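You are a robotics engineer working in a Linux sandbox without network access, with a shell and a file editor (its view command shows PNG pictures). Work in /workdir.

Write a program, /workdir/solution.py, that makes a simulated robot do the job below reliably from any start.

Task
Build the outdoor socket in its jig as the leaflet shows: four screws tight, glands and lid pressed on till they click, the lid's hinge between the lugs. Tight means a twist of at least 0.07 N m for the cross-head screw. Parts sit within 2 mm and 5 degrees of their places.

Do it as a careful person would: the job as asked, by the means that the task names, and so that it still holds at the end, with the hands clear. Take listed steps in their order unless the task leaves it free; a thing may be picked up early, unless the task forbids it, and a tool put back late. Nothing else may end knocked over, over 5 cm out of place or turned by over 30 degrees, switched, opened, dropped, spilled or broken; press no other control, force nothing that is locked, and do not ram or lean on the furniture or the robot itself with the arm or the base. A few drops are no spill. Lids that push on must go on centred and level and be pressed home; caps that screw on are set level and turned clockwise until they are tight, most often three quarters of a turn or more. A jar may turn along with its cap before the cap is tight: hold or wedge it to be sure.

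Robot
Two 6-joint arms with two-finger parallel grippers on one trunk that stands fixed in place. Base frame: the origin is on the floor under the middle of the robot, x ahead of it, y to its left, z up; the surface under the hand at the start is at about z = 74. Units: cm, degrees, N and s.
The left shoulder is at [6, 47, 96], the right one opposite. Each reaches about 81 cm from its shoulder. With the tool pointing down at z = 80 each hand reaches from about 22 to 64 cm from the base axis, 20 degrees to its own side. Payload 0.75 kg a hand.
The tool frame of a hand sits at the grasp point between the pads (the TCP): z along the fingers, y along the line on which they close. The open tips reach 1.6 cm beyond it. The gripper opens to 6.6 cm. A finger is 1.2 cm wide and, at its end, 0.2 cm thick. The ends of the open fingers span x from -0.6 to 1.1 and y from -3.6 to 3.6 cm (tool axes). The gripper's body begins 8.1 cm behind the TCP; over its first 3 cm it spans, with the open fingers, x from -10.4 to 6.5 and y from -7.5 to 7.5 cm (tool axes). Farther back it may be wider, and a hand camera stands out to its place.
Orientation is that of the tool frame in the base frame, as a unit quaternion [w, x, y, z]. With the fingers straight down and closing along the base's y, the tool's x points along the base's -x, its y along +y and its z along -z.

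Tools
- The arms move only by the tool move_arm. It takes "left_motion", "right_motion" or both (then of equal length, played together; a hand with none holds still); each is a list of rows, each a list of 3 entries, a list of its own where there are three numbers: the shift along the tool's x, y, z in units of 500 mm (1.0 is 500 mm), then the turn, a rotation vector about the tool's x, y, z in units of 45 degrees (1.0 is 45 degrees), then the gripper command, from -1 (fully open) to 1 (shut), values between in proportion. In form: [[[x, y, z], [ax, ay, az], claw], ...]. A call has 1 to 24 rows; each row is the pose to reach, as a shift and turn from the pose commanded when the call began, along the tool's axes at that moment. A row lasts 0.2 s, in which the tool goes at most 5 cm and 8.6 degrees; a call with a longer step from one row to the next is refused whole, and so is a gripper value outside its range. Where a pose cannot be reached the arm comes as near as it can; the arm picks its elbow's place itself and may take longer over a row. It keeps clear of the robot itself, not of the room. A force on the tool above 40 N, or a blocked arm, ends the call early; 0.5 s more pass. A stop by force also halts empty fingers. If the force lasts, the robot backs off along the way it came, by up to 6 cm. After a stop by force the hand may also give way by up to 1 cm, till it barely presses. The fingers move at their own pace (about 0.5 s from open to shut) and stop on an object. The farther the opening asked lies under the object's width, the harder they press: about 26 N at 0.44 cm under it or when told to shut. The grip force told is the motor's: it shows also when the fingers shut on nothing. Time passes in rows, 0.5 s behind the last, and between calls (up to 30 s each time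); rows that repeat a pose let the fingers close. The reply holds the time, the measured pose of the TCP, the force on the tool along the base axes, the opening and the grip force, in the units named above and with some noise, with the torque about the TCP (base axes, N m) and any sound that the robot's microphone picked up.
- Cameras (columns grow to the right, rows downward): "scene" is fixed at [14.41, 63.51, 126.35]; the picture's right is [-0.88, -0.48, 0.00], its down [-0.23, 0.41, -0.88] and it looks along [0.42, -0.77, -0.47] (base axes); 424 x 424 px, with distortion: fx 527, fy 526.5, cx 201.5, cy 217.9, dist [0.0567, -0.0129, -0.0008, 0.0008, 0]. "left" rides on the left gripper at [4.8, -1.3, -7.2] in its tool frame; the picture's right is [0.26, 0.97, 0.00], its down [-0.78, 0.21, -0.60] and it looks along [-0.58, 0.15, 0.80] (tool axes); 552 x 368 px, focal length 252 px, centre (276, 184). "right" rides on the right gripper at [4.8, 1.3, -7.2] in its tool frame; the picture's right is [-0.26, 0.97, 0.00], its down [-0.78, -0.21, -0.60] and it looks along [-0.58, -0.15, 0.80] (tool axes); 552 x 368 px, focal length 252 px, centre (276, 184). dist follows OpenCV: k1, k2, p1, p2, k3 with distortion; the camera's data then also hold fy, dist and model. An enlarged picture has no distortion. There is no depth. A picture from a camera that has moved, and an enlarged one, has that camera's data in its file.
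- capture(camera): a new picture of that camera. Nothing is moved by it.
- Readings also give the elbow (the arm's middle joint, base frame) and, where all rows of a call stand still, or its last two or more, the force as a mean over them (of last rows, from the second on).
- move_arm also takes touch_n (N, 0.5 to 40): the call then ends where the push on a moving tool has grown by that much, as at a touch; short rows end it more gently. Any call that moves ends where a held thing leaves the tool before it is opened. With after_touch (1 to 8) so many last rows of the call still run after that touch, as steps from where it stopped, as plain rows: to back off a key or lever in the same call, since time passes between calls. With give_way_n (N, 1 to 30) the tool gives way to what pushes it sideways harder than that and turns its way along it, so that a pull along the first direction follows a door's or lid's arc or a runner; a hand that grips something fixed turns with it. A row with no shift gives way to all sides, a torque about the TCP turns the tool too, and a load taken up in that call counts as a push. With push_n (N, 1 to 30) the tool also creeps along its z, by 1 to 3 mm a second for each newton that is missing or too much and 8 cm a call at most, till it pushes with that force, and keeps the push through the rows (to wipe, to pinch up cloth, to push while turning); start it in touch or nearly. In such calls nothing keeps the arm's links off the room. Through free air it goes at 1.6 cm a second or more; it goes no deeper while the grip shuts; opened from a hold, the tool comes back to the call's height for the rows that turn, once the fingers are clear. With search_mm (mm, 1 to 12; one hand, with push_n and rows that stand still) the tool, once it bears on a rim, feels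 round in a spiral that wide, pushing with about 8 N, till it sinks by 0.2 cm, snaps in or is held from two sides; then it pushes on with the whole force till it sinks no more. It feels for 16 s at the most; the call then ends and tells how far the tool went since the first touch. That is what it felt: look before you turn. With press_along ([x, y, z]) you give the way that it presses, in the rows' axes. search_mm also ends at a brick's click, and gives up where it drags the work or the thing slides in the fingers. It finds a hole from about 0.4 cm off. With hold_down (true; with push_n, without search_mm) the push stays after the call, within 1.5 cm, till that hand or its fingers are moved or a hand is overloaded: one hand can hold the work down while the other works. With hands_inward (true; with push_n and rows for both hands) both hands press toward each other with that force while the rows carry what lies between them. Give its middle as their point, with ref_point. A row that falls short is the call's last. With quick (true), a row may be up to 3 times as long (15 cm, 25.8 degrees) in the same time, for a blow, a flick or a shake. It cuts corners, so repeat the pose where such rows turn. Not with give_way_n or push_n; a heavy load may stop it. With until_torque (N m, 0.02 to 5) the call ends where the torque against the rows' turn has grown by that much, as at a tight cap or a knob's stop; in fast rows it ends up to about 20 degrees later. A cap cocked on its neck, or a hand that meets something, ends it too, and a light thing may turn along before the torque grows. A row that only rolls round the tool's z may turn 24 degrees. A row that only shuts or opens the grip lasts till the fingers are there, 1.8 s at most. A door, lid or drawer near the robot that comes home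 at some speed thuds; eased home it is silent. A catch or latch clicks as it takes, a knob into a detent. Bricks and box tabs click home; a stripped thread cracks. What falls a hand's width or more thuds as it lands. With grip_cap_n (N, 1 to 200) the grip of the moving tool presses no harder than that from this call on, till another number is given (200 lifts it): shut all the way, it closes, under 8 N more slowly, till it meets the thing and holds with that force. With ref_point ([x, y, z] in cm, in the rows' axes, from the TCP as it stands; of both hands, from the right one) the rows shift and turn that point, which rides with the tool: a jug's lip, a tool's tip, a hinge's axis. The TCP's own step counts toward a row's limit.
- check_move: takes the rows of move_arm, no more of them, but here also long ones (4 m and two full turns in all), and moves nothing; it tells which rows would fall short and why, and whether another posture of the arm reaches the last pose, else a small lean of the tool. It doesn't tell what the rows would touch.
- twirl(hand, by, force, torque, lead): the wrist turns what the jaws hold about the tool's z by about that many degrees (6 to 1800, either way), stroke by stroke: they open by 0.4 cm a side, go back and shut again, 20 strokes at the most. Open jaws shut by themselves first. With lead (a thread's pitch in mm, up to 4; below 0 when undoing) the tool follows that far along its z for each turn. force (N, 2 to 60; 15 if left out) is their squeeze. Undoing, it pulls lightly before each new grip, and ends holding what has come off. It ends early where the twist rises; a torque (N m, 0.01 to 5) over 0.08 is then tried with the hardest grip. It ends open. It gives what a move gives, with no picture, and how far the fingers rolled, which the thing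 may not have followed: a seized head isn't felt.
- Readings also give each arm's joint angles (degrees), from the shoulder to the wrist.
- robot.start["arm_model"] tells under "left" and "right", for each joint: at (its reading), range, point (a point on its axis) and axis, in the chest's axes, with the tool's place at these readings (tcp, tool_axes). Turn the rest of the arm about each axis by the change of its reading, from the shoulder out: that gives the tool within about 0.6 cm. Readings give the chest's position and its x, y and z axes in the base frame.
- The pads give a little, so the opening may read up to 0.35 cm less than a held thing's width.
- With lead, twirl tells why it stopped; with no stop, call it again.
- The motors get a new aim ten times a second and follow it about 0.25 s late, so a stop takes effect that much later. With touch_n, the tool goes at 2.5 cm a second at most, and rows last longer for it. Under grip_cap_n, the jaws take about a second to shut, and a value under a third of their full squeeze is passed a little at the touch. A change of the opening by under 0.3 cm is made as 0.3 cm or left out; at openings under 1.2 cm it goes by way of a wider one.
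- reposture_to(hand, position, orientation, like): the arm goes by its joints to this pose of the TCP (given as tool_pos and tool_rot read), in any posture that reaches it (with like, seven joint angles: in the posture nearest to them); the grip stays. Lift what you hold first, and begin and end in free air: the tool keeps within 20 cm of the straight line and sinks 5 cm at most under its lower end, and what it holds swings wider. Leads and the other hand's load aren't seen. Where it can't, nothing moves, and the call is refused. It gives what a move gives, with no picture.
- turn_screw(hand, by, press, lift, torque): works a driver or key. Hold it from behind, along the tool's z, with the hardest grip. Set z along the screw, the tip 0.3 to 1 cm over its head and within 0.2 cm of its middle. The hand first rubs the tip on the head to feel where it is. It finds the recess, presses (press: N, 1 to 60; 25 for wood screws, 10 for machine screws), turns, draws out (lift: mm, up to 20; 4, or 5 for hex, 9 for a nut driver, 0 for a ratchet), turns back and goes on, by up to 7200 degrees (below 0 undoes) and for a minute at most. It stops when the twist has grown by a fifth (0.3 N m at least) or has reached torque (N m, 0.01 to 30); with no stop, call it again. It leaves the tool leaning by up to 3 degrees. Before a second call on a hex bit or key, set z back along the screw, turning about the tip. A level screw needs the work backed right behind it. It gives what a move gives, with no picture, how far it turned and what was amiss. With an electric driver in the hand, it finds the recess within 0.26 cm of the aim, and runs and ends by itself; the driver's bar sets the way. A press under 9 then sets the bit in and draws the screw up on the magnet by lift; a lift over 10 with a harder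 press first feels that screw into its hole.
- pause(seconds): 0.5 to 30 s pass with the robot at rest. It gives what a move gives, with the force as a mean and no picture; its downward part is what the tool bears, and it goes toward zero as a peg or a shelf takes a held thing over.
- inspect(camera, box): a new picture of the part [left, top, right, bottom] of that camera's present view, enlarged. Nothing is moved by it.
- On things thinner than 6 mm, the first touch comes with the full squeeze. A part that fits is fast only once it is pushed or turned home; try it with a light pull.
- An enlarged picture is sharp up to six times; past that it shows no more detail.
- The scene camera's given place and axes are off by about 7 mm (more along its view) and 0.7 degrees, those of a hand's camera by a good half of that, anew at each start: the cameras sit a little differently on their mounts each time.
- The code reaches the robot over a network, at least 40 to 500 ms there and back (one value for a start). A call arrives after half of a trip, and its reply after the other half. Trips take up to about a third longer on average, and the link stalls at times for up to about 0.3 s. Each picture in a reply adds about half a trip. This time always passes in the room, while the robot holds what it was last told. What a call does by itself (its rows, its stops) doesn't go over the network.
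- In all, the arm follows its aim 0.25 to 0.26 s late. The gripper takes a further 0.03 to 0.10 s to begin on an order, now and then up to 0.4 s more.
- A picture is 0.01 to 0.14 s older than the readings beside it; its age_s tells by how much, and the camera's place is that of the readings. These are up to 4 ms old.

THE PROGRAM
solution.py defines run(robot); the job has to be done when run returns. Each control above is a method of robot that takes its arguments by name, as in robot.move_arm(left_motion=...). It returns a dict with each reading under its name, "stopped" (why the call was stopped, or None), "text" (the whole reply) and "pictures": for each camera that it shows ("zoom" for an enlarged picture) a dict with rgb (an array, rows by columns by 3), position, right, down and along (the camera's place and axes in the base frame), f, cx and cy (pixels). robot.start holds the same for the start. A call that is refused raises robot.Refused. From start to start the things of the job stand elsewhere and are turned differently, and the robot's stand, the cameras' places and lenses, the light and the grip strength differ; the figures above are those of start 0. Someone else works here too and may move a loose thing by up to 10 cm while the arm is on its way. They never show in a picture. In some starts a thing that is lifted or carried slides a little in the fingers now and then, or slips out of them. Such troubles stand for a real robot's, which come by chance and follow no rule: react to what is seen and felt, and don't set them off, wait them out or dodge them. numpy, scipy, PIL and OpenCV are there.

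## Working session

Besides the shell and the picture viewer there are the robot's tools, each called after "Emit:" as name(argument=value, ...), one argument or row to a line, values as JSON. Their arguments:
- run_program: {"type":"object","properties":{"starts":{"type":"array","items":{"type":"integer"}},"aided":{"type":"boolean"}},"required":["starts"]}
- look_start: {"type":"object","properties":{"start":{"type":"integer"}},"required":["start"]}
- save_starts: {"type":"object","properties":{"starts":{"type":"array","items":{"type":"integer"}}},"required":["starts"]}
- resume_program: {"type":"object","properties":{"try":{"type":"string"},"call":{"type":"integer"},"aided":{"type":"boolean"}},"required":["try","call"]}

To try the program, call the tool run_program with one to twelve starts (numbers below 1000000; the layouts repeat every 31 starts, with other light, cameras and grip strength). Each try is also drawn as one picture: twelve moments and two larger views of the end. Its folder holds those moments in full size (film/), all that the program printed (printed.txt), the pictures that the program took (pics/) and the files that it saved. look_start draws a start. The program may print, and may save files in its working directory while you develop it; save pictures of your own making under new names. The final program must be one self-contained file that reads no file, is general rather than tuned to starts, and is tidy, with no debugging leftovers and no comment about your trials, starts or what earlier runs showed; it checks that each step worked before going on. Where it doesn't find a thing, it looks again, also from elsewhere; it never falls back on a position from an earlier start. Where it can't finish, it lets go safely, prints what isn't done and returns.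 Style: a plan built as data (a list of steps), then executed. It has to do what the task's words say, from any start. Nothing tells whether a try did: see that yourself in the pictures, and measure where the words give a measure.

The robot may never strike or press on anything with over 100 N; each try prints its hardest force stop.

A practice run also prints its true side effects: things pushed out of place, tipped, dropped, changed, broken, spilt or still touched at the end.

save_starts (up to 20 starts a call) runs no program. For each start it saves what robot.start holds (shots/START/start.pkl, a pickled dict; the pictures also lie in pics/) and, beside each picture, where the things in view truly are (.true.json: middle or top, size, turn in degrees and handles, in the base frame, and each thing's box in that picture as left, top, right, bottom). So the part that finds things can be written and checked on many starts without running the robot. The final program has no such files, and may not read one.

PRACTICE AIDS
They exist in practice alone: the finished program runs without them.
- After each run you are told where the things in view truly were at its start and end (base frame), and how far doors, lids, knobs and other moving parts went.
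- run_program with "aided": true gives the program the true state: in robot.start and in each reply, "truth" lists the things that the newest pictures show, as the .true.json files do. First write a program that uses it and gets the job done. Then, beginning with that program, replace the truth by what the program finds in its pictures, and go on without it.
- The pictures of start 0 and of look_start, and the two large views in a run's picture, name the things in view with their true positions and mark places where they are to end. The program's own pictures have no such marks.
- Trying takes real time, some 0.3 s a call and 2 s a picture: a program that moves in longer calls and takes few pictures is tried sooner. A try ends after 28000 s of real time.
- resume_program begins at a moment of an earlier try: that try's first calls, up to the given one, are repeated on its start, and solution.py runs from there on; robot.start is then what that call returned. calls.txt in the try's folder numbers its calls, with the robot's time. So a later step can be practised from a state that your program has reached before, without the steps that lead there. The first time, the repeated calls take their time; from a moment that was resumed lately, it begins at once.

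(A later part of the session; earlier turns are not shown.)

Emit:
run_program(
  starts=[380,381,382,383,384,385,386,387,388,389,390,391],
)

```text
start 380: the program ran to its end; ended at 1411 s after 903 calls; force stops 0; side effects: none; picture: runs/092_start380/film.png
truly, at the start (base frame, cm): large socket box middle [31.9, 14.3, 76.5], turned 67.0 degrees; terminal strip middle [38.8, -10.5, 74.7], turned 63.0 degrees; large gasket middle [49.7, 27.7, 75.4], turned -81.0 degrees; large socket insert middle [49.4, 7.5, 76.2], turned -54.0 degrees; large cable gland middle [42.0, -23.4, 75.5], turned 108.0 degrees; large cable gland middle [44.2, -30.2, 75.5], turned 108.0 degrees; cross-head screw middle [37.5, -22.9, 75.2], turned 108.0 degrees; cross-head screw middle [38.5, -26.4, 75.2], turned 108.0 degrees; cross-head screw middle [39.6, -29.8, 75.2], turned 108.0 degrees; cross-head screw middle [40.7, -33.2, 75.2], turned 108.0 degrees; large socket lid middle [61.0, 19.2, 74.6], turned -19.0 degrees; screw stand middle [41.2, -27.5, 74.6], turned -72.0 degrees; electric cross screwdriver middle [63.9, -22.2, 89.9], turned -76.0 degrees; way bar (green end pushed in: it drives in; red: o middle [63.5, -22.3, 84.8], slid to 0.5 (shut -0.5, open 0.5); gasket rest middle [49.7, 27.7, 74.6], turned -81.0 degrees; cross screwdriver middle [66.1, -30.3, 84.1], turned -76.0 degrees
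truly, at the end (base frame, cm): large socket box middle [55.5, -9.9, 77.9], turned -90.0 degrees; terminal strip middle [55.5, -10.0, 76.4], turned 180.0 degrees; large gasket middle [55.4, -9.9, 80.5], turned -90.0 degrees; large socket insert middle [55.6, -10.0, 79.9], turned -90.0 degrees; large cable gland middle [55.5, -6.7, 77.3], turned 180.0 degrees; large cable gland middle [55.5, -13.2, 77.3], turned 0.0 degrees; cross-head screw middle [57.7, -7.7, 80.4], turned 164.0 degrees; cross-head screw middle [57.7, -12.2, 80.4], turned 138.0 degrees; cross-head screw middle [53.2, -7.7, 80.4], turned 166.0 degrees; cross-head screw middle [53.2, -12.2, 80.4], turned 82.0 degrees; large socket lid middle [55.4, -10.0, 81.6], turned -89.0 degrees; screw stand middle [41.3, -27.4, 74.6], turned -73.0 degrees; spring clip middle [50.4, 38.4, 77.7], turned -90.0 degrees; spring clip middle [50.4, 42.8, 77.7], turned -90.0 degrees; gasket rest middle [49.6, 27.7, 74.6], turned -81.0 degrees; electric cross screwdriver middle [63.9, -22.3, 89.9], turned -81.0 degrees
truly, parts that move: way bar (green end pushed in: it drives in; red: o slides from -5 (shut) to 5 (open) mm: 5 at the start, 5 to 5 on the way, 5 at the end; electric cross screwdriver shaft turns from 0 (shut) to 360 (open) degrees: -0 at the start, -9560 to -0 on the way, -9559.1 at the end
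The socket is built.

start 381: the program ran to its end; ended at 1491 s after 946 calls; force stops 0; side effects: none; picture: runs/092_start381/film.png
truly, at the start (base frame, cm): large socket box middle [41.6, 6.7, 76.5], turned -118.0 degrees; terminal strip middle [46.5, 25.5, 74.7], turned -41.0 degrees; large gasket middle [55.6, 13.3, 75.4], turned -114.0 degrees; large socket insert middle [34.9, -15.0, 76.2], turned 78.0 degrees; large cable gland middle [43.4, -31.7, 75.5], turned 57.0 degrees; large cable gland middle [39.5, -37.7, 75.5], turned 57.0 degrees; cross-head screw middle [40.9, -27.8, 75.2], turned 57.0 degrees; cross-head screw middle [38.9, -30.9, 75.2], turned 57.0 degrees; cross-head screw middle [37.0, -33.9, 75.2], turned 57.0 degrees; cross-head screw middle [35.0, -36.9, 75.2], turned 57.0 degrees; large socket lid middle [59.2, -4.6, 74.6], turned 54.0 degrees; electric cross screwdriver middle [57.5, -32.9, 89.9], turned -88.0 degrees; way bar (green end pushed in: it drives in; red: o middle [57.0, -32.9, 84.8], slid to 0.5 (shut -0.5, open 0.5); screw stand middle [39.7, -33.6, 74.6], turned -123.0 degrees; cross screwdriver middle [57.8, -41.2, 84.1], turned -88.0 degrees; electric cross screwdriver shaft middle [57.5, -32.9, 79.5], turned to -0.0 degrees (shut 0.0, open 360.0)
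truly, at the end (base frame, cm): large socket box middle [50.4, -15.0, 77.9], turned 90.0 degrees; terminal strip middle [50.4, -15.0, 76.4], turned 0.0 degrees; large gasket middle [50.4, -15.0, 80.5], turned 180.0 degrees; large socket insert middle [50.5, -15.0, 79.9], turned -90.0 degrees; large cable gland middle [50.5, -11.7, 77.3], turned 180.0 degrees; large cable gland middle [50.4, -18.3, 77.3], turned 180.0 degrees; cross-head screw middle [52.7, -12.7, 80.4], turned -177.0 degrees; cross-head screw middle [52.7, -17.3, 80.4], turned 57.0 degrees; cross-head screw middle [48.2, -12.7, 80.4], turned -41.0 degrees; cross-head screw middle [48.1, -17.3, 80.4], turned 55.0 degrees; large socket lid middle [50.4, -15.0, 81.6], turned -90.0 degrees; spring clip middle [45.4, 33.4, 77.7], turned -90.0 degrees; spring clip middle [45.4, 37.8, 77.7], turned -90.0 degrees; screw stand middle [39.9, -33.4, 74.6], turned -124.0 degrees; electric cross screwdriver middle [57.7, -33.0, 89.9], turned -103.0 degrees; pillar thumb nut middle [45.4, 42.2, 76.7], turned 90.0 degrees
truly, parts that move: way bar (green end pushed in: it drives in; red: o slides from -5 (shut) to 5 (open) mm: 5 at the start, 5 to 5 on the way, 5 at the end; electric cross screwdriver shaft turns from 0 (shut) to 360 (open) degrees: -0 at the start, -9632.1 to 0.4 on the way, -9631.9 at the end
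The socket is built.

start 382: the program ran to its end; ended at 1878 s after 1021 calls; force stops 0; side effects: none; picture: runs/092_start382/film.png
truly, at the start (base frame, cm): large socket box middle [33.5, -5.6, 76.5], turned 41.0 degrees; terminal strip middle [61.4, 1.9, 74.7], turned -78.0 degrees; large gasket middle [43.7, 33.1, 75.4], turned -89.0 degrees; large socket insert middle [52.3, 8.3, 76.2], turned 1.0 degrees; large cable gland middle [51.5, -21.2, 75.5], turned 88.0 degrees; large cable gland middle [51.2, -28.4, 75.5], turned 88.0 degrees; cross-head screw middle [47.3, -19.3, 75.2], turned 88.0 degrees; cross-head screw middle [47.2, -22.9, 75.2], turned 88.0 degrees; cross-head screw middle [47.1, -26.4, 75.2], turned 88.0 degrees; cross-head screw middle [46.9, -30.0, 75.2], turned 88.0 degrees; large socket lid middle [60.2, 26.1, 74.6], turned -86.0 degrees; electric cross screwdriver middle [61.1, -21.2, 89.9], turned -96.0 degrees; cross screwdriver middle [60.3, -29.5, 84.1], turned -96.0 degrees; way bar (green end pushed in: it drives in; red: o middle [60.6, -21.1, 84.8], slid to 0.5 (shut -0.5, open 0.5); screw stand middle [49.3, -24.8, 74.6], turned -92.0 degrees; electric cross screwdriver shaft middle [61.1, -21.2, 79.5], turned to -0.0 degrees (shut 0.0, open 360.0)
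truly, at the end (base frame, cm): large socket box middle [50.4, -5.0, 77.9], turned 90.0 degrees; terminal strip middle [50.4, -5.0, 76.4], turned -180.0 degrees; large gasket middle [50.4, -5.0, 80.5], turned -90.0 degrees; large socket insert middle [50.5, -5.0, 79.9], turned -90.0 degrees; large cable gland middle [50.4, -1.7, 77.3], turned 0.0 degrees; large cable gland middle [50.4, -8.2, 77.3], turned 0.0 degrees; cross-head screw middle [52.7, -2.7, 80.4], turned -60.0 degrees; cross-head screw middle [52.7, -7.2, 80.4], turned -17.0 degrees; cross-head screw middle [48.1, -2.7, 80.4], turned -9.0 degrees; cross-head screw middle [48.2, -7.3, 80.4], turned -78.0 degrees; large socket lid middle [50.4, -5.0, 81.6], turned -90.0 degrees; gasket rest middle [43.6, 33.0, 74.6], turned -89.0 degrees; spring clip middle [45.4, 43.4, 77.7], turned -90.0 degrees; spring clip middle [45.4, 47.8, 77.7], turned -90.0 degrees; cross screwdriver middle [60.1, -29.5, 84.1], turned -95.0 degrees; electric cross screwdriver middle [61.1, -21.0, 89.9], turned -94.0 degrees
truly, parts that move: way bar (green end pushed in: it drives in; red: o slides from -5 (shut) to 5 (open) mm: 5 at the start, 5 to 5 on the way, 5 at the end; electric cross screwdriver shaft turns from 0 (shut) to 360 (open) degrees: -0 at the start, -9556.6 to 0.2 on the way, -9556.5 at the end
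The socket is built.

start 383: the program ran to its end; ended at 1438 s after 901 calls; force stops 0; side effects: none; picture: runs/092_start383/film.png
truly, at the start (base frame, cm): large socket box middle [48.7, 5.2, 76.5], turned -105.0 degrees; terminal strip middle [37.7, 18.7, 74.7], turned 130.0 degrees; large gasket middle [46.9, 23.8, 75.4], turned -66.0 degrees; large socket insert middle [39.4, -22.7, 76.2], turned -21.0 degrees; large cable gland middle [54.1, -24.3, 75.5], turned 87.0 degrees; large cable gland middle [53.7, -31.5, 75.5], turned 87.0 degrees; large socket lid middle [59.5, 15.1, 74.6], turned 176.0 degrees; gasket rest middle [46.9, 23.8, 74.6], turned -66.0 degrees; electric cross screwdriver middle [62.1, -27.5, 89.9], turned -90.0 degrees; way bar (green end pushed in: it drives in; red: o middle [61.6, -27.5, 84.8], slid to 0.5 (shut -0.5, open 0.5); cross screwdriver middle [62.2, -35.8, 84.1], turned -90.0 degrees; spring clip middle [45.4, 38.4, 77.7], turned -90.0 degrees; screw stand middle [51.9, -27.9, 74.6], turned -93.0 degrees; electric cross screwdriver shaft middle [62.2, -27.5, 79.5], turned to -0.0 degrees (shut 0.0, open 360.0); spring clip middle [45.4, 42.8, 77.7], turned -90.0 degrees; terminal cover middle [55.9, 34.5, 75.0], turned -90.0 degrees
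truly, at the end (base frame, cm): large socket box middle [50.4, -10.0, 77.9], turned -90.0 degrees; terminal strip middle [50.4, -9.9, 76.4], turned 0.0 degrees; large gasket middle [50.4, -10.0, 80.5], turned -90.0 degrees; large socket insert middle [50.5, -9.9, 79.9], turned -90.0 degrees; large cable gland middle [50.4, -6.7, 77.3], turned 0.0 degrees; large cable gland middle [50.4, -13.2, 77.3], turned 0.0 degrees; cross-head screw middle [52.6, -7.7, 80.4], turned -123.0 degrees; cross-head screw middle [52.6, -12.2, 80.4], turned -63.0 degrees; cross-head screw middle [48.1, -7.7, 80.4], turned -127.0 degrees; cross-head screw middle [48.1, -12.2, 80.4], turned -114.0 degrees; large socket lid middle [50.4, -9.9, 81.6], turned -89.0 degrees; spring clip middle [45.4, 38.4, 77.7], turned -90.0 degrees; spring clip middle [45.4, 42.8, 77.7], turned -90.0 degrees; electric cross screwdriver middle [61.9, -27.3, 89.9], turned -92.0 degrees; gasket rest middle [46.9, 23.9, 74.6], turned -66.0 degrees; pillar thumb nut middle [45.4, 47.2, 76.7], turned 90.0 degrees
truly, parts that move: way bar (green end pushed in: it drives in; red: o slides from -5 (shut) to 5 (open) mm: 5 at the start, 5 to 5 on the way, 5 at the end; electric cross screwdriver shaft turns from 0 (shut) to 360 (open) degrees: -0 at the start, -9798.4 to -0 on the way, -9798.4 at the end
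Trying to set the insert on the gasket: the insert slipped out of the fingers
The socket is built.

start 384: the program ran to its end; ended at 1428 s after 901 calls; force stops 0; side effects: none; picture: runs/092_start384/film.png
truly, at the start (base frame, cm): large socket box middle [38.4, -6.4, 76.5], turned -95.0 degrees; terminal strip middle [57.0, 5.2, 74.7], turned -121.0 degrees; large gasket middle [36.1, 21.7, 75.4], turned -87.0 degrees; large socket insert middle [38.8, 9.2, 76.2], turned -34.0 degrees; large cable gland middle [50.4, -20.4, 75.5], turned 85.0 degrees; large cable gland middle [49.7, -27.6, 75.5], turned 85.0 degrees; cross-head screw middle [46.4, -18.2, 75.2], turned 85.0 degrees; cross-head screw middle [46.0, -21.8, 75.2], turned 85.0 degrees; cross-head screw middle [45.7, -25.4, 75.2], turned 85.0 degrees; cross-head screw middle [45.4, -29.0, 75.2], turned 85.0 degrees; large socket lid middle [48.8, 25.8, 74.6], turned -80.0 degrees; gasket rest middle [36.1, 21.7, 74.6], turned -87.0 degrees; electric cross screwdriver middle [60.2, -22.3, 89.9], turned -96.0 degrees; way bar (green end pushed in: it drives in; red: o middle [59.8, -22.3, 84.8], slid to 0.5 (shut -0.5, open 0.5); screw stand middle [48.1, -23.9, 74.6], turned -95.0 degrees; cross screwdriver middle [59.4, -30.6, 84.1], turned -96.0 degrees
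truly, at the end (base frame, cm): large socket box middle [50.4, -5.0, 77.9], turned -90.0 degrees; terminal strip middle [50.3, -5.1, 76.4], turned 179.0 degrees; large gasket middle [50.4, -5.0, 80.5], turned -90.0 degrees; large socket insert middle [50.5, -5.0, 79.9], turned -90.0 degrees; large cable gland middle [50.4, -1.8, 77.3], turned 0.0 degrees; large cable gland middle [50.4, -8.3, 77.3], turned 0.0 degrees; cross-head screw middle [52.7, -2.8, 80.4], turned -75.0 degrees; cross-head screw middle [52.6, -7.3, 80.4], turned -33.0 degrees; cross-head screw middle [48.1, -2.7, 80.4], turned -36.0 degrees; cross-head screw middle [48.1, -7.3, 80.4], turned -44.0 degrees; large socket lid middle [50.4, -5.0, 81.6], turned -90.0 degrees; gasket rest middle [36.1, 21.8, 74.6], turned -87.0 degrees; spring clip middle [45.4, 43.4, 77.7], turned -90.0 degrees; electric cross screwdriver middle [60.0, -22.2, 89.9], turned -83.0 degrees; cross screwdriver middle [59.3, -30.6, 84.1], turned -96.0 degrees; spring clip middle [45.4, 47.8, 77.7], turned -90.0 degrees
truly, parts that move: way bar (green end pushed in: it drives in; red: o slides from -5 (shut) to 5 (open) mm: 5 at the start, 5 to 5 on the way, 5 at the end; electric cross screwdriver shaft turns from 0 (shut) to 360 (open) degrees: -0 at the start, -9813.6 to 0.9 on the way, -9813.6 at the end
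The socket is built.

start 385: the program ran to its end; ended at 1758 s after 1039 calls; force stops 0; side effects: none; picture: runs/092_start385/film.png
truly, at the start (base frame, cm): large socket box middle [50.4, 9.2, 76.5], turned -70.0 degrees; terminal strip middle [34.0, 29.6, 74.7], turned -116.0 degrees; large gasket middle [39.8, 19.0, 75.4], turned -82.0 degrees; large socket insert middle [38.8, 6.7, 76.2], turned 143.0 degrees; large cable gland middle [47.0, -19.9, 75.5], turned 86.0 degrees; large cable gland middle [46.5, -27.0, 75.5], turned 86.0 degrees; cross-head screw middle [42.9, -17.8, 75.2], turned 86.0 degrees; cross-head screw middle [42.7, -21.3, 75.2], turned 86.0 degrees; cross-head screw middle [42.4, -24.9, 75.2], turned 86.0 degrees; cross-head screw middle [42.2, -28.5, 75.2], turned 86.0 degrees; large socket lid middle [62.4, 15.6, 74.6], turned 136.0 degrees; electric cross screwdriver middle [61.2, -19.1, 89.9], turned -90.0 degrees; screw stand middle [44.7, -23.4, 74.6], turned -94.0 degrees; way bar (green end pushed in: it drives in; red: o middle [60.7, -19.1, 84.8], slid to 0.5 (shut -0.5, open 0.5); cross screwdriver middle [61.3, -27.4, 84.1], turned -90.0 degrees; electric cross screwdriver shaft middle [61.3, -19.1, 79.5], turned to -0.0 degrees (shut 0.0, open 360.0)
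truly, at the end (base frame, cm): large socket box middle [50.4, -5.0, 77.9], turned 90.0 degrees; terminal strip middle [50.3, -5.0, 76.4], turned 180.0 degrees; large gasket middle [50.4, -5.0, 80.5], turned 0.0 degrees; large socket insert middle [50.5, -4.9, 79.9], turned -90.0 degrees; large cable gland middle [50.4, -1.7, 77.3], turned 0.0 degrees; large cable gland middle [50.4, -8.2, 77.3], turned 0.0 degrees; cross-head screw middle [52.7, -2.7, 80.4], turned -180.0 degrees; cross-head screw middle [52.7, -7.3, 80.4], turned -107.0 degrees; cross-head screw middle [48.1, -2.7, 80.4], turned 95.0 degrees; cross-head screw middle [48.1, -7.3, 80.4], turned -4.0 degrees; large socket lid middle [50.4, -4.9, 81.6], turned -90.0 degrees; gasket rest middle [39.8, 19.1, 74.6], turned -82.0 degrees; spring clip middle [45.4, 43.4, 77.7], turned -90.0 degrees; screw stand middle [44.8, -23.3, 74.6], turned -95.0 degrees; spring clip middle [45.4, 47.8, 77.7], turned -90.0 degrees; electric cross screwdriver middle [61.4, -18.8, 89.9], turned -89.0 degrees
truly, parts that move: way bar (green end pushed in: it drives in; red: o slides from -5 (shut) to 5 (open) mm: 5 at the start, 5 to 5 on the way, 5 at the end; electric cross screwdriver shaft turns from 0 (shut) to 360 (open) degrees: -0 at the start, -9452 to -0 on the way, -9450.3 at the end
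Trying to lay the gasket on the box: the gasket slipped out of the fingers
Trying to lay the gasket on the box: the gasket slipped out of the fingers
Trying to stand screw 4 in its hole: the screw 4 slipped out of the fingers
Trying to press the lid on: the lid slipped out of the fingers
The socket is built.

start 386: the program ran to its end; ended at 1818 s after 1000 calls; force stops 0; side effects: none; picture: runs/092_start386/film.png
truly, at the start (base frame, cm): large socket box middle [37.6, 3.3, 76.5], turned 36.0 degrees; terminal strip middle [58.9, 5.9, 74.7], turned -68.0 degrees; large gasket middle [46.7, 27.0, 75.4], turned -81.0 degrees; large socket insert middle [39.5, 16.9, 76.2], turned 11.0 degrees; large cable gland middle [41.5, -18.2, 75.5], turned 64.0 degrees; large cable gland middle [38.3, -24.6, 75.5], turned 64.0 degrees; cross-head screw middle [38.5, -14.7, 75.2], turned 64.0 degrees; cross-head screw middle [36.9, -18.0, 75.2], turned 64.0 degrees; cross-head screw middle [33.8, -24.4, 75.2], turned 64.0 degrees; large socket lid middle [56.8, 17.1, 74.6], turned -67.0 degrees; screw stand middle [38.0, -20.6, 74.6], turned -116.0 degrees; electric cross screwdriver middle [62.0, -20.3, 89.9], turned -89.0 degrees; gasket rest middle [46.7, 27.0, 74.6], turned -81.0 degrees; way bar (green end pushed in: it drives in; red: o middle [61.5, -20.3, 84.8], slid to 0.5 (shut -0.5, open 0.5); cross screwdriver middle [62.3, -28.6, 84.1], turned -89.0 degrees
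truly, at the end (base frame, cm): large socket box middle [50.4, -5.0, 77.9], turned 90.0 degrees; terminal strip middle [50.4, -5.0, 76.4], turned -179.0 degrees; large gasket middle [50.4, -5.0, 80.5], turned -180.0 degrees; large socket insert middle [50.6, -5.0, 79.9], turned -90.0 degrees; large cable gland middle [50.4, -1.7, 77.3], turned 0.0 degrees; large cable gland middle [50.4, -8.3, 77.3], turned 180.0 degrees; cross-head screw middle [52.7, -2.7, 80.4], turned -149.0 degrees; cross-head screw middle [52.7, -7.3, 80.4], turned -162.0 degrees; cross-head screw middle [48.1, -2.7, 80.4], turned -156.0 degrees; cross-head screw middle [48.1, -7.3, 80.4], turned 31.0 degrees; large socket lid middle [50.4, -5.0, 81.6], turned -89.0 degrees; screw stand middle [38.2, -19.9, 74.6], turned -117.0 degrees; spring clip middle [45.4, 43.4, 77.7], turned -90.0 degrees; gasket rest middle [46.7, 27.0, 74.6], turned -81.0 degrees; spring clip middle [45.4, 47.8, 77.7], turned -90.0 degrees; electric cross screwdriver middle [62.3, -20.3, 89.9], turned -88.0 degrees
truly, parts that move: way bar (green end pushed in: it drives in; red: o slides from -5 (shut) to 5 (open) mm: 5 at the start, 5 to 5 on the way, 5 at the end; electric cross screwdriver shaft turns from 0 (shut) to 360 (open) degrees: -0 at the start, -9433.1 to 0.7 on the way, -9429.2 at the end
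Trying to lay the gasket on the box: the gasket slipped out of the fingers
Trying to stand screw 3 in its hole: the screw 3 slipped out of the fingers
The socket is built.

start 387: the program ran to its end; ended at 1495 s after 924 calls; force stops 0; side effects: none; picture: runs/092_start387/film.png
truly, at the start (base frame, cm): large socket box middle [34.5, 2.6, 76.5], turned 46.0 degrees; terminal strip middle [56.9, 0.4, 74.7], turned 47.0 degrees; large gasket middle [44.5, 13.0, 75.4], turned -90.0 degrees; large socket insert middle [64.0, 25.2, 76.2], turned 179.0 degrees; large cable gland middle [41.9, -30.4, 75.5], turned 57.0 degrees; large cable gland middle [37.9, -36.5, 75.5], turned 57.0 degrees; cross-head screw middle [39.4, -26.6, 75.2], turned 57.0 degrees; large socket lid middle [55.0, 16.0, 74.6], turned 122.0 degrees; electric cross screwdriver middle [58.1, -29.1, 89.9], turned -89.0 degrees; cross screwdriver middle [58.4, -37.5, 84.1], turned -89.0 degrees; way bar (green end pushed in: it drives in; red: o middle [57.6, -29.1, 84.8], slid to 0.5 (shut -0.5, open 0.5); gasket rest middle [44.5, 13.0, 74.6], turned -90.0 degrees; screw stand middle [38.2, -32.4, 74.6], turned -123.0 degrees; tool block middle [58.3, -33.3, 77.5], turned -89.0 degrees; spring clip middle [45.4, 33.4, 77.7], turned -90.0 degrees; spring clip middle [45.4, 37.8, 77.7], turned -90.0 degrees
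truly, at the end (base frame, cm): large socket box middle [50.4, -15.0, 77.9], turned -90.0 degrees; terminal strip middle [50.5, -15.0, 76.4], turned 0.0 degrees; large gasket middle [50.4, -15.1, 80.5], turned -90.0 degrees; large socket insert middle [50.5, -15.0, 79.9], turned -90.0 degrees; large cable gland middle [50.4, -11.7, 77.3], turned 180.0 degrees; large cable gland middle [50.4, -18.3, 77.3], turned 180.0 degrees; cross-head screw middle [52.7, -12.7, 80.4], turned 141.0 degrees; cross-head screw middle [52.7, -17.3, 80.4], turned 170.0 degrees; cross-head screw middle [48.1, -12.7, 80.4], turned -50.0 degrees; cross-head screw middle [48.1, -17.3, 80.4], turned 53.0 degrees; large socket lid middle [50.4, -15.0, 81.6], turned -90.0 degrees; spring clip middle [45.4, 33.4, 77.7], turned -90.0 degrees; screw stand middle [38.2, -32.3, 74.6], turned -123.0 degrees; spring clip middle [45.4, 37.8, 77.7], turned -90.0 degrees; electric cross screwdriver middle [58.4, -28.8, 89.9], turned -95.0 degrees; pillar thumb nut middle [45.4, 42.2, 76.7], turned 90.0 degrees
truly, parts that move: way bar (green end pushed in: it drives in; red: o slides from -5 (shut) to 5 (open) mm: 5 at the start, 5 to 5 on the way, 5 at the end; electric cross screwdriver shaft turns from 0 (shut) to 360 (open) degrees: -0 at the start, -9597.3 to 1.1 on the way, -9597.3 at the end
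Trying to lay the gasket on the box: the gasket slipped out of the fingers
The socket is built.

start 388: the program ran to its end; ended at 1682 s after 1000 calls; force stops 0; side effects: none; picture: runs/092_start388/film.png
truly, at the start (base frame, cm): large socket box middle [30.8, 3.9, 76.5], turned 41.0 degrees; terminal strip middle [50.5, 17.2, 74.7], turned -91.0 degrees; large gasket middle [38.2, 30.4, 75.4], turned -73.0 degrees; large socket insert middle [59.6, -10.0, 76.2], turned 35.0 degrees; large cable gland middle [43.3, -19.3, 75.5], turned 69.0 degrees; large cable gland middle [40.7, -26.1, 75.5], turned 69.0 degrees; cross-head screw middle [40.0, -16.2, 75.2], turned 69.0 degrees; cross-head screw middle [38.7, -19.5, 75.2], turned 69.0 degrees; cross-head screw middle [37.4, -22.9, 75.2], turned 69.0 degrees; cross-head screw middle [36.2, -26.3, 75.2], turned 69.0 degrees; large socket lid middle [55.9, 9.5, 74.6], turned 80.0 degrees; electric cross screwdriver middle [58.6, -22.7, 89.9], turned -78.0 degrees; screw stand middle [40.1, -22.1, 74.6], turned -111.0 degrees; way bar (green end pushed in: it drives in; red: o middle [58.2, -22.7, 84.8], slid to 0.5 (shut -0.5, open 0.5); cross screwdriver middle [60.5, -30.8, 84.1], turned -78.0 degrees; gasket rest middle [38.2, 30.4, 74.6], turned -73.0 degrees
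truly, at the end (base frame, cm): large socket box middle [50.4, -5.0, 77.9], turned -90.0 degrees; terminal strip middle [50.4, -5.0, 76.4], turned -179.0 degrees; large gasket middle [50.4, -5.0, 80.5], turned 0.0 degrees; large socket insert middle [50.6, -5.0, 79.9], turned -90.0 degrees; large cable gland middle [50.4, -1.8, 77.3], turned 0.0 degrees; large cable gland middle [50.4, -8.3, 77.3], turned -180.0 degrees; cross-head screw middle [52.7, -2.7, 80.4], turned -71.0 degrees; cross-head screw middle [52.7, -7.3, 80.4], turned -146.0 degrees; cross-head screw middle [48.1, -2.8, 80.4], turned 114.0 degrees; cross-head screw middle [48.1, -7.3, 80.4], turned 121.0 degrees; large socket lid middle [50.4, -5.0, 81.6], turned -89.0 degrees; gasket rest middle [38.1, 30.5, 74.6], turned -72.0 degrees; screw stand middle [39.9, -21.9, 74.6], turned -112.0 degrees; spring clip middle [45.4, 43.4, 77.7], turned -90.0 degrees; electric cross screwdriver middle [59.0, -22.5, 89.9], turned -73.0 degrees; spring clip middle [45.4, 47.8, 77.7], turned -90.0 degrees
truly, parts that move: way bar (green end pushed in: it drives in; red: o slides from -5 (shut) to 5 (open) mm: 5 at the start, 5 to 5 on the way, 5 at the end; electric cross screwdriver shaft turns from 0 (shut) to 360 (open) degrees: -0 at the start, -9647.6 to 2 on the way, -9647.6 at the end
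Trying to lay the terminal strip into its pocket: the terminal strip slipped out of the fingers
Trying to lay the gasket on the box: the gasket slipped out of the fingers
Trying to lay the gasket on the box: the gasket slipped out of the fingers
Trying to lay the gasket on the box: the gasket slipped out of the fingers
Trying to press the lid on: the lid slipped out of the fingers
The socket is built.

start 389: the program ran to its end; ended at 1336 s after 883 calls; force stops 0; side effects: none; picture: runs/092_start389/film.png
truly, at the start (base frame, cm): large socket box middle [37.1, 7.0, 76.5], turned 173.0 degrees; terminal strip middle [36.0, -5.3, 74.7], turned -89.0 degrees; large gasket middle [38.4, 21.4, 75.4], turned -92.0 degrees; large socket insert middle [25.8, 16.9, 76.2], turned 119.0 degrees; large cable gland middle [42.0, -23.5, 75.5], turned 86.0 degrees; large cable gland middle [41.6, -30.7, 75.5], turned 86.0 degrees; cross-head screw middle [38.0, -21.4, 75.2], turned 86.0 degrees; cross-head screw middle [37.7, -25.0, 75.2], turned 86.0 degrees; cross-head screw middle [37.5, -28.6, 75.2], turned 86.0 degrees; cross-head screw middle [37.3, -32.2, 75.2], turned 86.0 degrees; large socket lid middle [52.9, 19.7, 74.6], turned 172.0 degrees; gasket rest middle [38.4, 21.4, 74.6], turned -92.0 degrees; screw stand middle [39.8, -27.1, 74.6], turned -94.0 degrees; electric cross screwdriver middle [63.1, -25.4, 89.9], turned -110.0 degrees; way bar (green end pushed in: it drives in; red: o middle [62.6, -25.2, 84.8], slid to 0.5 (shut -0.5, open 0.5); cross screwdriver middle [60.3, -33.3, 84.1], turned -110.0 degrees
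truly, at the end (base frame, cm): large socket box middle [50.4, -5.0, 77.9], turned 90.0 degrees; terminal strip middle [50.4, -4.9, 76.4], turned 0.0 degrees; large gasket middle [50.4, -5.0, 80.5], turned 0.0 degrees; large socket insert middle [50.5, -5.0, 79.9], turned -90.0 degrees; large cable gland middle [50.4, -1.7, 77.3], turned 0.0 degrees; large cable gland middle [50.4, -8.2, 77.3], turned -180.0 degrees; cross-head screw middle [52.7, -2.7, 80.4], turned -171.0 degrees; cross-head screw middle [52.7, -7.2, 80.4], turned -154.0 degrees; cross-head screw middle [48.1, -2.7, 80.4], turned 139.0 degrees; cross-head screw middle [48.1, -7.2, 80.4], turned 67.0 degrees; large socket lid middle [50.4, -5.0, 81.6], turned -91.0 degrees; screw stand middle [39.7, -27.0, 74.6], turned -94.0 degrees; gasket rest middle [38.3, 21.4, 74.6], turned -92.0 degrees; spring clip middle [45.4, 43.4, 77.7], turned -90.0 degrees; spring clip middle [45.4, 47.8, 77.7], turned -90.0 degrees; cross screwdriver middle [60.4, -33.4, 84.1], turned -110.0 degrees
truly, parts that move: way bar (green end pushed in: it drives in; red: o slides from -5 (shut) to 5 (open) mm: 5 at the start, 5 to 5 on the way, 5 at the end; electric cross screwdriver shaft turns from 0 (shut) to 360 (open) degrees: -0 at the start, -9497.5 to -0 on the way, -9496.2 at the end
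Trying to lay the gasket on the box: the gasket slipped out of the fingers
Trying to lay the gasket on the box: the gasket slipped out of the fingers
The socket is built.

start 390: the program ran to its end; ended at 1369 s after 819 calls; force stops 0; side effects: none; picture: runs/092_start390/film.png
truly, at the start (base frame, cm): large socket box middle [41.2, 9.0, 76.5], turned 131.0 degrees; terminal strip middle [38.4, -3.5, 74.7], turned 76.0 degrees; large gasket middle [44.5, 32.6, 75.4], turned -95.0 degrees; large socket insert middle [36.5, -11.1, 76.2], turned 169.0 degrees; large cable gland middle [45.9, -25.0, 75.5], turned 96.0 degrees; large cable gland middle [46.6, -32.2, 75.5], turned 96.0 degrees; large socket lid middle [46.6, 22.0, 74.6], turned 105.0 degrees; gasket rest middle [44.5, 32.6, 74.6], turned -95.0 degrees; electric cross screwdriver middle [60.5, -20.8, 89.9], turned -88.0 degrees; spring clip middle [45.4, 43.4, 77.7], turned -90.0 degrees; way bar (green end pushed in: it drives in; red: o middle [60.0, -20.8, 84.8], slid to 0.5 (shut -0.5, open 0.5); screw stand middle [44.3, -28.9, 74.6], turned -84.0 degrees; terminal cover middle [55.9, 39.5, 75.0], turned -90.0 degrees; cross screwdriver middle [60.8, -29.1, 84.1], turned -88.0 degrees; spring clip middle [45.4, 47.8, 77.7], turned -90.0 degrees
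truly, at the end (base frame, cm): large socket box middle [50.4, -5.0, 77.9], turned 90.0 degrees; terminal strip middle [50.4, -5.0, 76.4], turned 0.0 degrees; large gasket middle [50.4, -5.0, 80.5], turned 90.0 degrees; large socket insert middle [50.5, -5.0, 79.9], turned -90.0 degrees; large cable gland middle [50.4, -1.7, 77.3], turned 0.0 degrees; large cable gland middle [50.4, -8.2, 77.3], turned 0.0 degrees; cross-head screw middle [52.7, -2.7, 80.4], turned 170.0 degrees; cross-head screw middle [52.7, -7.3, 80.4], turned -124.0 degrees; cross-head screw middle [48.1, -2.7, 80.4], turned 164.0 degrees; cross-head screw middle [48.1, -7.2, 80.4], turned 166.0 degrees; large socket lid middle [50.4, -5.0, 81.6], turned -89.0 degrees; screw stand middle [44.5, -28.4, 74.6], turned -86.0 degrees; gasket rest middle [44.4, 32.6, 74.6], turned -95.0 degrees; spring clip middle [45.4, 43.4, 77.7], turned -90.0 degrees; electric cross screwdriver middle [60.2, -20.5, 89.9], turned -87.0 degrees; spring clip middle [45.4, 47.8, 77.7], turned -90.0 degrees
truly, parts that move: way bar (green end pushed in: it drives in; red: o slides from -5 (shut) to 5 (open) mm: 5 at the start, 5 to 5 on the way, 5 at the end; electric cross screwdriver shaft turns from 0 (shut) to 360 (open) degrees: -0 at the start, -9474.8 to 1.2 on the way, -9474.8 at the end
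The socket is built.

start 391: the program ran to its end; ended at 1707 s after 921 calls; force stops 0; side effects: none; picture: runs/092_start391/film.png
truly, at the start (base frame, cm): large socket box middle [39.6, 9.2, 76.5], turned 72.0 degrees; terminal strip middle [50.0, 10.8, 74.7], turned -69.0 degrees; large gasket middle [43.9, 32.4, 75.4], turned -105.0 degrees; large socket insert middle [34.0, -5.7, 76.2], turned 160.0 degrees; large cable gland middle [45.4, -20.5, 75.5], turned 60.0 degrees; large cable gland middle [41.9, -26.7, 75.5], turned 60.0 degrees; cross-head screw middle [42.7, -16.8, 75.2], turned 60.0 degrees; cross-head screw middle [40.9, -20.0, 75.2], turned 60.0 degrees; cross-head screw middle [39.1, -23.1, 75.2], turned 60.0 degrees; cross-head screw middle [37.3, -26.2, 75.2], turned 60.0 degrees; large socket lid middle [61.8, 6.3, 74.6], turned -27.0 degrees; gasket rest middle [43.9, 32.4, 74.6], turned -105.0 degrees; screw stand middle [41.9, -22.7, 74.6], turned -120.0 degrees; electric cross screwdriver middle [60.0, -21.7, 89.9], turned -86.0 degrees; way bar (green end pushed in: it drives in; red: o middle [59.5, -21.7, 84.8], slid to 0.5 (shut -0.5, open 0.5); spring clip middle [45.4, 43.4, 77.7], turned -90.0 degrees
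truly, at the end (base frame, cm): large socket box middle [50.4, -5.0, 77.9], turned 90.0 degrees; terminal strip middle [50.4, -5.0, 76.4], turned 1.0 degrees; large gasket middle [50.4, -5.0, 80.5], turned 90.0 degrees; large socket insert middle [50.6, -5.0, 79.9], turned -90.0 degrees; large cable gland middle [50.4, -1.7, 77.3], turned 0.0 degrees; large cable gland middle [50.5, -8.3, 77.3], turned -180.0 degrees; cross-head screw middle [52.7, -2.7, 80.4], turned -68.0 degrees; cross-head screw middle [52.7, -7.3, 80.4], turned -134.0 degrees; cross-head screw middle [48.2, -2.7, 80.4], turned 122.0 degrees; cross-head screw middle [48.2, -7.3, 80.4], turned 36.0 degrees; large socket lid middle [50.4, -5.0, 81.6], turned -90.0 degrees; screw stand middle [42.0, -22.3, 74.6], turned -120.0 degrees; gasket rest middle [43.8, 32.4, 74.6], turned -104.0 degrees; spring clip middle [45.4, 43.4, 77.7], turned -90.0 degrees; electric cross screwdriver middle [60.2, -21.9, 89.9], turned -85.0 degrees; spring clip middle [45.4, 47.8, 77.7], turned -90.0 degrees
truly, parts that move: way bar (green end pushed in: it drives in; red: o slides from -5 (shut) to 5 (open) mm: 5 at the start, 5 to 5 on the way, 5 at the end; electric cross screwdriver shaft turns from 0 (shut) to 360 (open) degrees: -0 at the start, -9516.8 to -0 on the way, -9515.8 at the end
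The socket is built.
```

View /workdir/runs/092_start388/film.png

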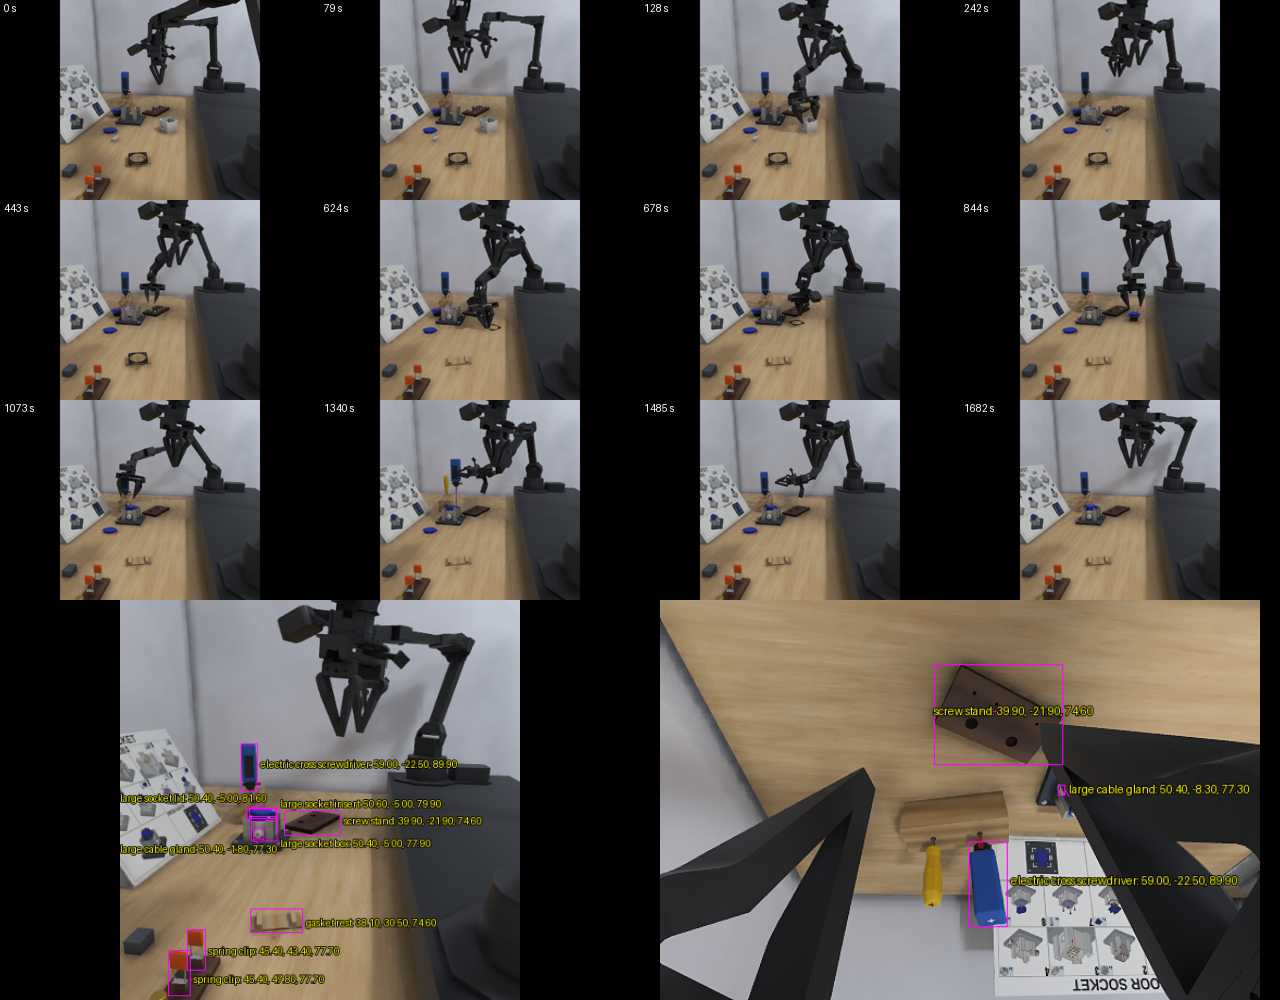

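```bash
cd /workdir && ls runs/092_start388 runs/092_start388/film && for s in 380 381 382 383 384 385 386 387 388 389 390 391; do echo -n "$s: "; grep -ci "click" runs/092_start$s/calls.txt; done; head -5 runs/092_start388/calls.txt; cmp solution.py /tmp/clean_v3.py && echo same
```

```text
runs/092_start388:
calls.txt
film
film.png
pics
printed.txt
solution.py

runs/092_start388/film:
00_0s.png
01_79s.png
02_128s.png
03_242s.png
04_443s.png
05_624s.png
06_678s.png
07_844s.png
08_1073s.png
09_1340s.png
10_1485s.png
11_1682s.png
380: 0
381: 0
382: 0
383: 0
384: 0
385: 0
386: 0
387: 0
388: 0
389: 0
390: 0
391: 0
1 1.6 s check_move
2 5.3 s move_arm
3 5.5 s check_move
4 7.6 s move_arm
5 7.7 s inspect
same
```

```bash
cd /workdir && grep -nE "open\(|pickle|truth|DEV|debug|TODO|imwrite|\.save\(|np\.load|start [0-9]|trial|run [0-9]|print\(" solution.py; echo ---; sed -n 1,30p solution.py; echo ---; grep -nE "#" solution.py | cut -c1-170 | head -120
```

```text
2636:            print('Trying to %s: %s' % (task, trouble))
2646:            print('Not done: ' + '; '.join(left[0] for left in plan[number:]))
2648:    print('The socket is built.')
---
"""Builds the outdoor socket in its jig.

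Lengths are in cm and angles in degrees.  Poses are 4x4 matrices.  Every part has a
frame that is parallel to the jig's once the part is in place: x toward the lugs,
y along the glands, z up.
"""
import contextlib
import copy
import functools
import itertools
import math

import cv2
import numpy as np
from scipy.optimize import least_squares
from scipy.spatial import ConvexHull, cKDTree
from scipy.spatial.transform import Rotation

inv = np.linalg.inv
norm = np.linalg.norm
X, Y, Z = np.eye(3)
TABLE = 74.0
BACK = 70.5          # the hands keep before this line, behind which the leaflet stands
SIDE = 42.0          # other people's workplaces begin this far beside the jig
TRUNK = (18.5, 83.5)  # how far the robot's own body comes forward, and up
CORNERS = [(-1, -1), (-1, 1), (1, 1), (1, -1)]


# ---------------------------------------------------------------- geometry

---
23:BACK = 70.5          # the hands keep before this line, behind which the leaflet stands
24:SIDE = 42.0          # other people's workplaces begin this far beside the jig
25:TRUNK = (18.5, 83.5)  # how far the robot's own body comes forward, and up
29:# ---------------------------------------------------------------- geometry
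100:# ---------------------------------------------------------------- shapes
102:# Where two materials meet, the one that comes first here tells the edge's look:
103:# weights of log red, green and blue that give a higher sum on its side.
244:# ---------------------------------------------------------------- vision
476:# ---------------------------------------------------------------- the things
478:HOLE = 2.29          # the screw holes lie this far off both axes
480:POCKET = 0.76        # height of the rim of the pocket in the box
481:FLANGE = 5.6         # height of the insert's flange over the plate
482:GLAND_HEIGHT = 1.92  # of the gland holes' middle in the box
483:BORE_DEPTH = 6.4     # how deep the driver's bit stands in the tool block
484:PLATE = 75.4         # height of the jig's plate
485:GLAND_PLACES = [(2.05, y, 0) for y in (-3.5, 3.72)]                  # on the stand
487:BOLT = 5.14          # the jig's bolts lie this far off both axes
627:# ---------------------------------------------------------------- the arms
646:TIP = np.array([0.375, 0, 1.6])          # between the fingers' ends, in the tool's frame
648:# Joints: heading, upper arm's pitch, elbow's bend, forearm's roll, wrist's pitch, wrist's roll.
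651:MARGINS = np.array([1, 1, 3, 2, 1, 2])                       # how much room to its limits each needs
653:FRICTION = np.array([0.35, 0.72, 0.5, 0.15, 0.2, 0.25])      # half of each joint's dead band
654:SAG = np.array([0, 0.65, -0.25, 0, 0.35, 0])                 # where each rests, from its aim
655:STIFFNESS = np.array([125.0, 440, 390, 100, 200, 60])        # N cm per degree
656:# How far the readings may be off: for each joint, for the shoulder's place, and for what is left over at the tool.
690:    # ---- kinematics
794:    # ---- errors of the readings
835:    # ---- moves
997:# ---------------------------------------------------------------- the bench
1000:RELAYS = [(x, y) for x in (29, 32, 35, 38, 41, 44) for y in range(-18, 19, 3)]     # places that both hands reach
1001:SURE = 0.62      # share of its outline that a thing must show
1124:        self.misfit = (0.2, 0.25, 3.0)         # how far it may seem off its seat: across, in height and turned
1125:        self.span = 6.0                        # a pinch wider than this is a poor hold
1162:                grip.cost += self.chance.uniform(0, 0.5)       # so that others get their turn
1382:# ---------------------------------------------------------------- looking
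1384:# Where a hand goes to look over the bench: side, TCP, heading and lean.
1389:# How a hand is held to look at one spot: its lean, and its being flipped.
1391:# The materials against which a thing of each colour still stands out.
1447:        back = pose(view[:3, :3].T @ unit(sight) * 0.5 * (thing is self.hole))     # its own flange does not hide a hole
1497:        if not thing.period:                   # screws and holes are too small to show their distance but roughly
1553:        if fit.score > SURE + 0.05 and fit.count > 100:        # little of it may show past the fingers
1641:        seen, centre = arm.T @ arm.camera @ fit.T, thing.shape.centre          # its outline is nearly that of a cube
1801:# ---------------------------------------------------------------- picking up and setting down
1905:        grip.cost += 0.3                       # so that another one gets its turn if this one fails
2017:# ---------------------------------------------------------------- the electric driver
2048:        driver.put(driver.T @ turned(Z * 180 * (driver.T[0, 0] < 0)))      # its two sides look much alike
2161:# ---------------------------------------------------------------- the job
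2163:# Strokes to and fro across a hole.
2165:# Places along the foot of the terminal strip where it may be pushed, each with the direction that it faces.
2248:        if part in self.screws and part.losses < 2:            # it is easily mistaken: look again first
2319:            if fit.score < enough:                             # it may have stuck higher up in its hole
2350:        if part in self.screws and part.lost_near(seat[:3, 3]):        # it may have slipped right into its hole
2546:            if arm.feel(T, -Z, 1.0, tip, force=1.5) < -0.15 and arm.near(T, Z, tip, 0.27, 1.0):    # in the recess
2552:            if 'click' in arm.heard or not arm.near(pose(-Z * 0.4) @ T, Z, tip, 0.5, 0.7):      # or it has slid off
2608:# ---------------------------------------------------------------- the plan
```

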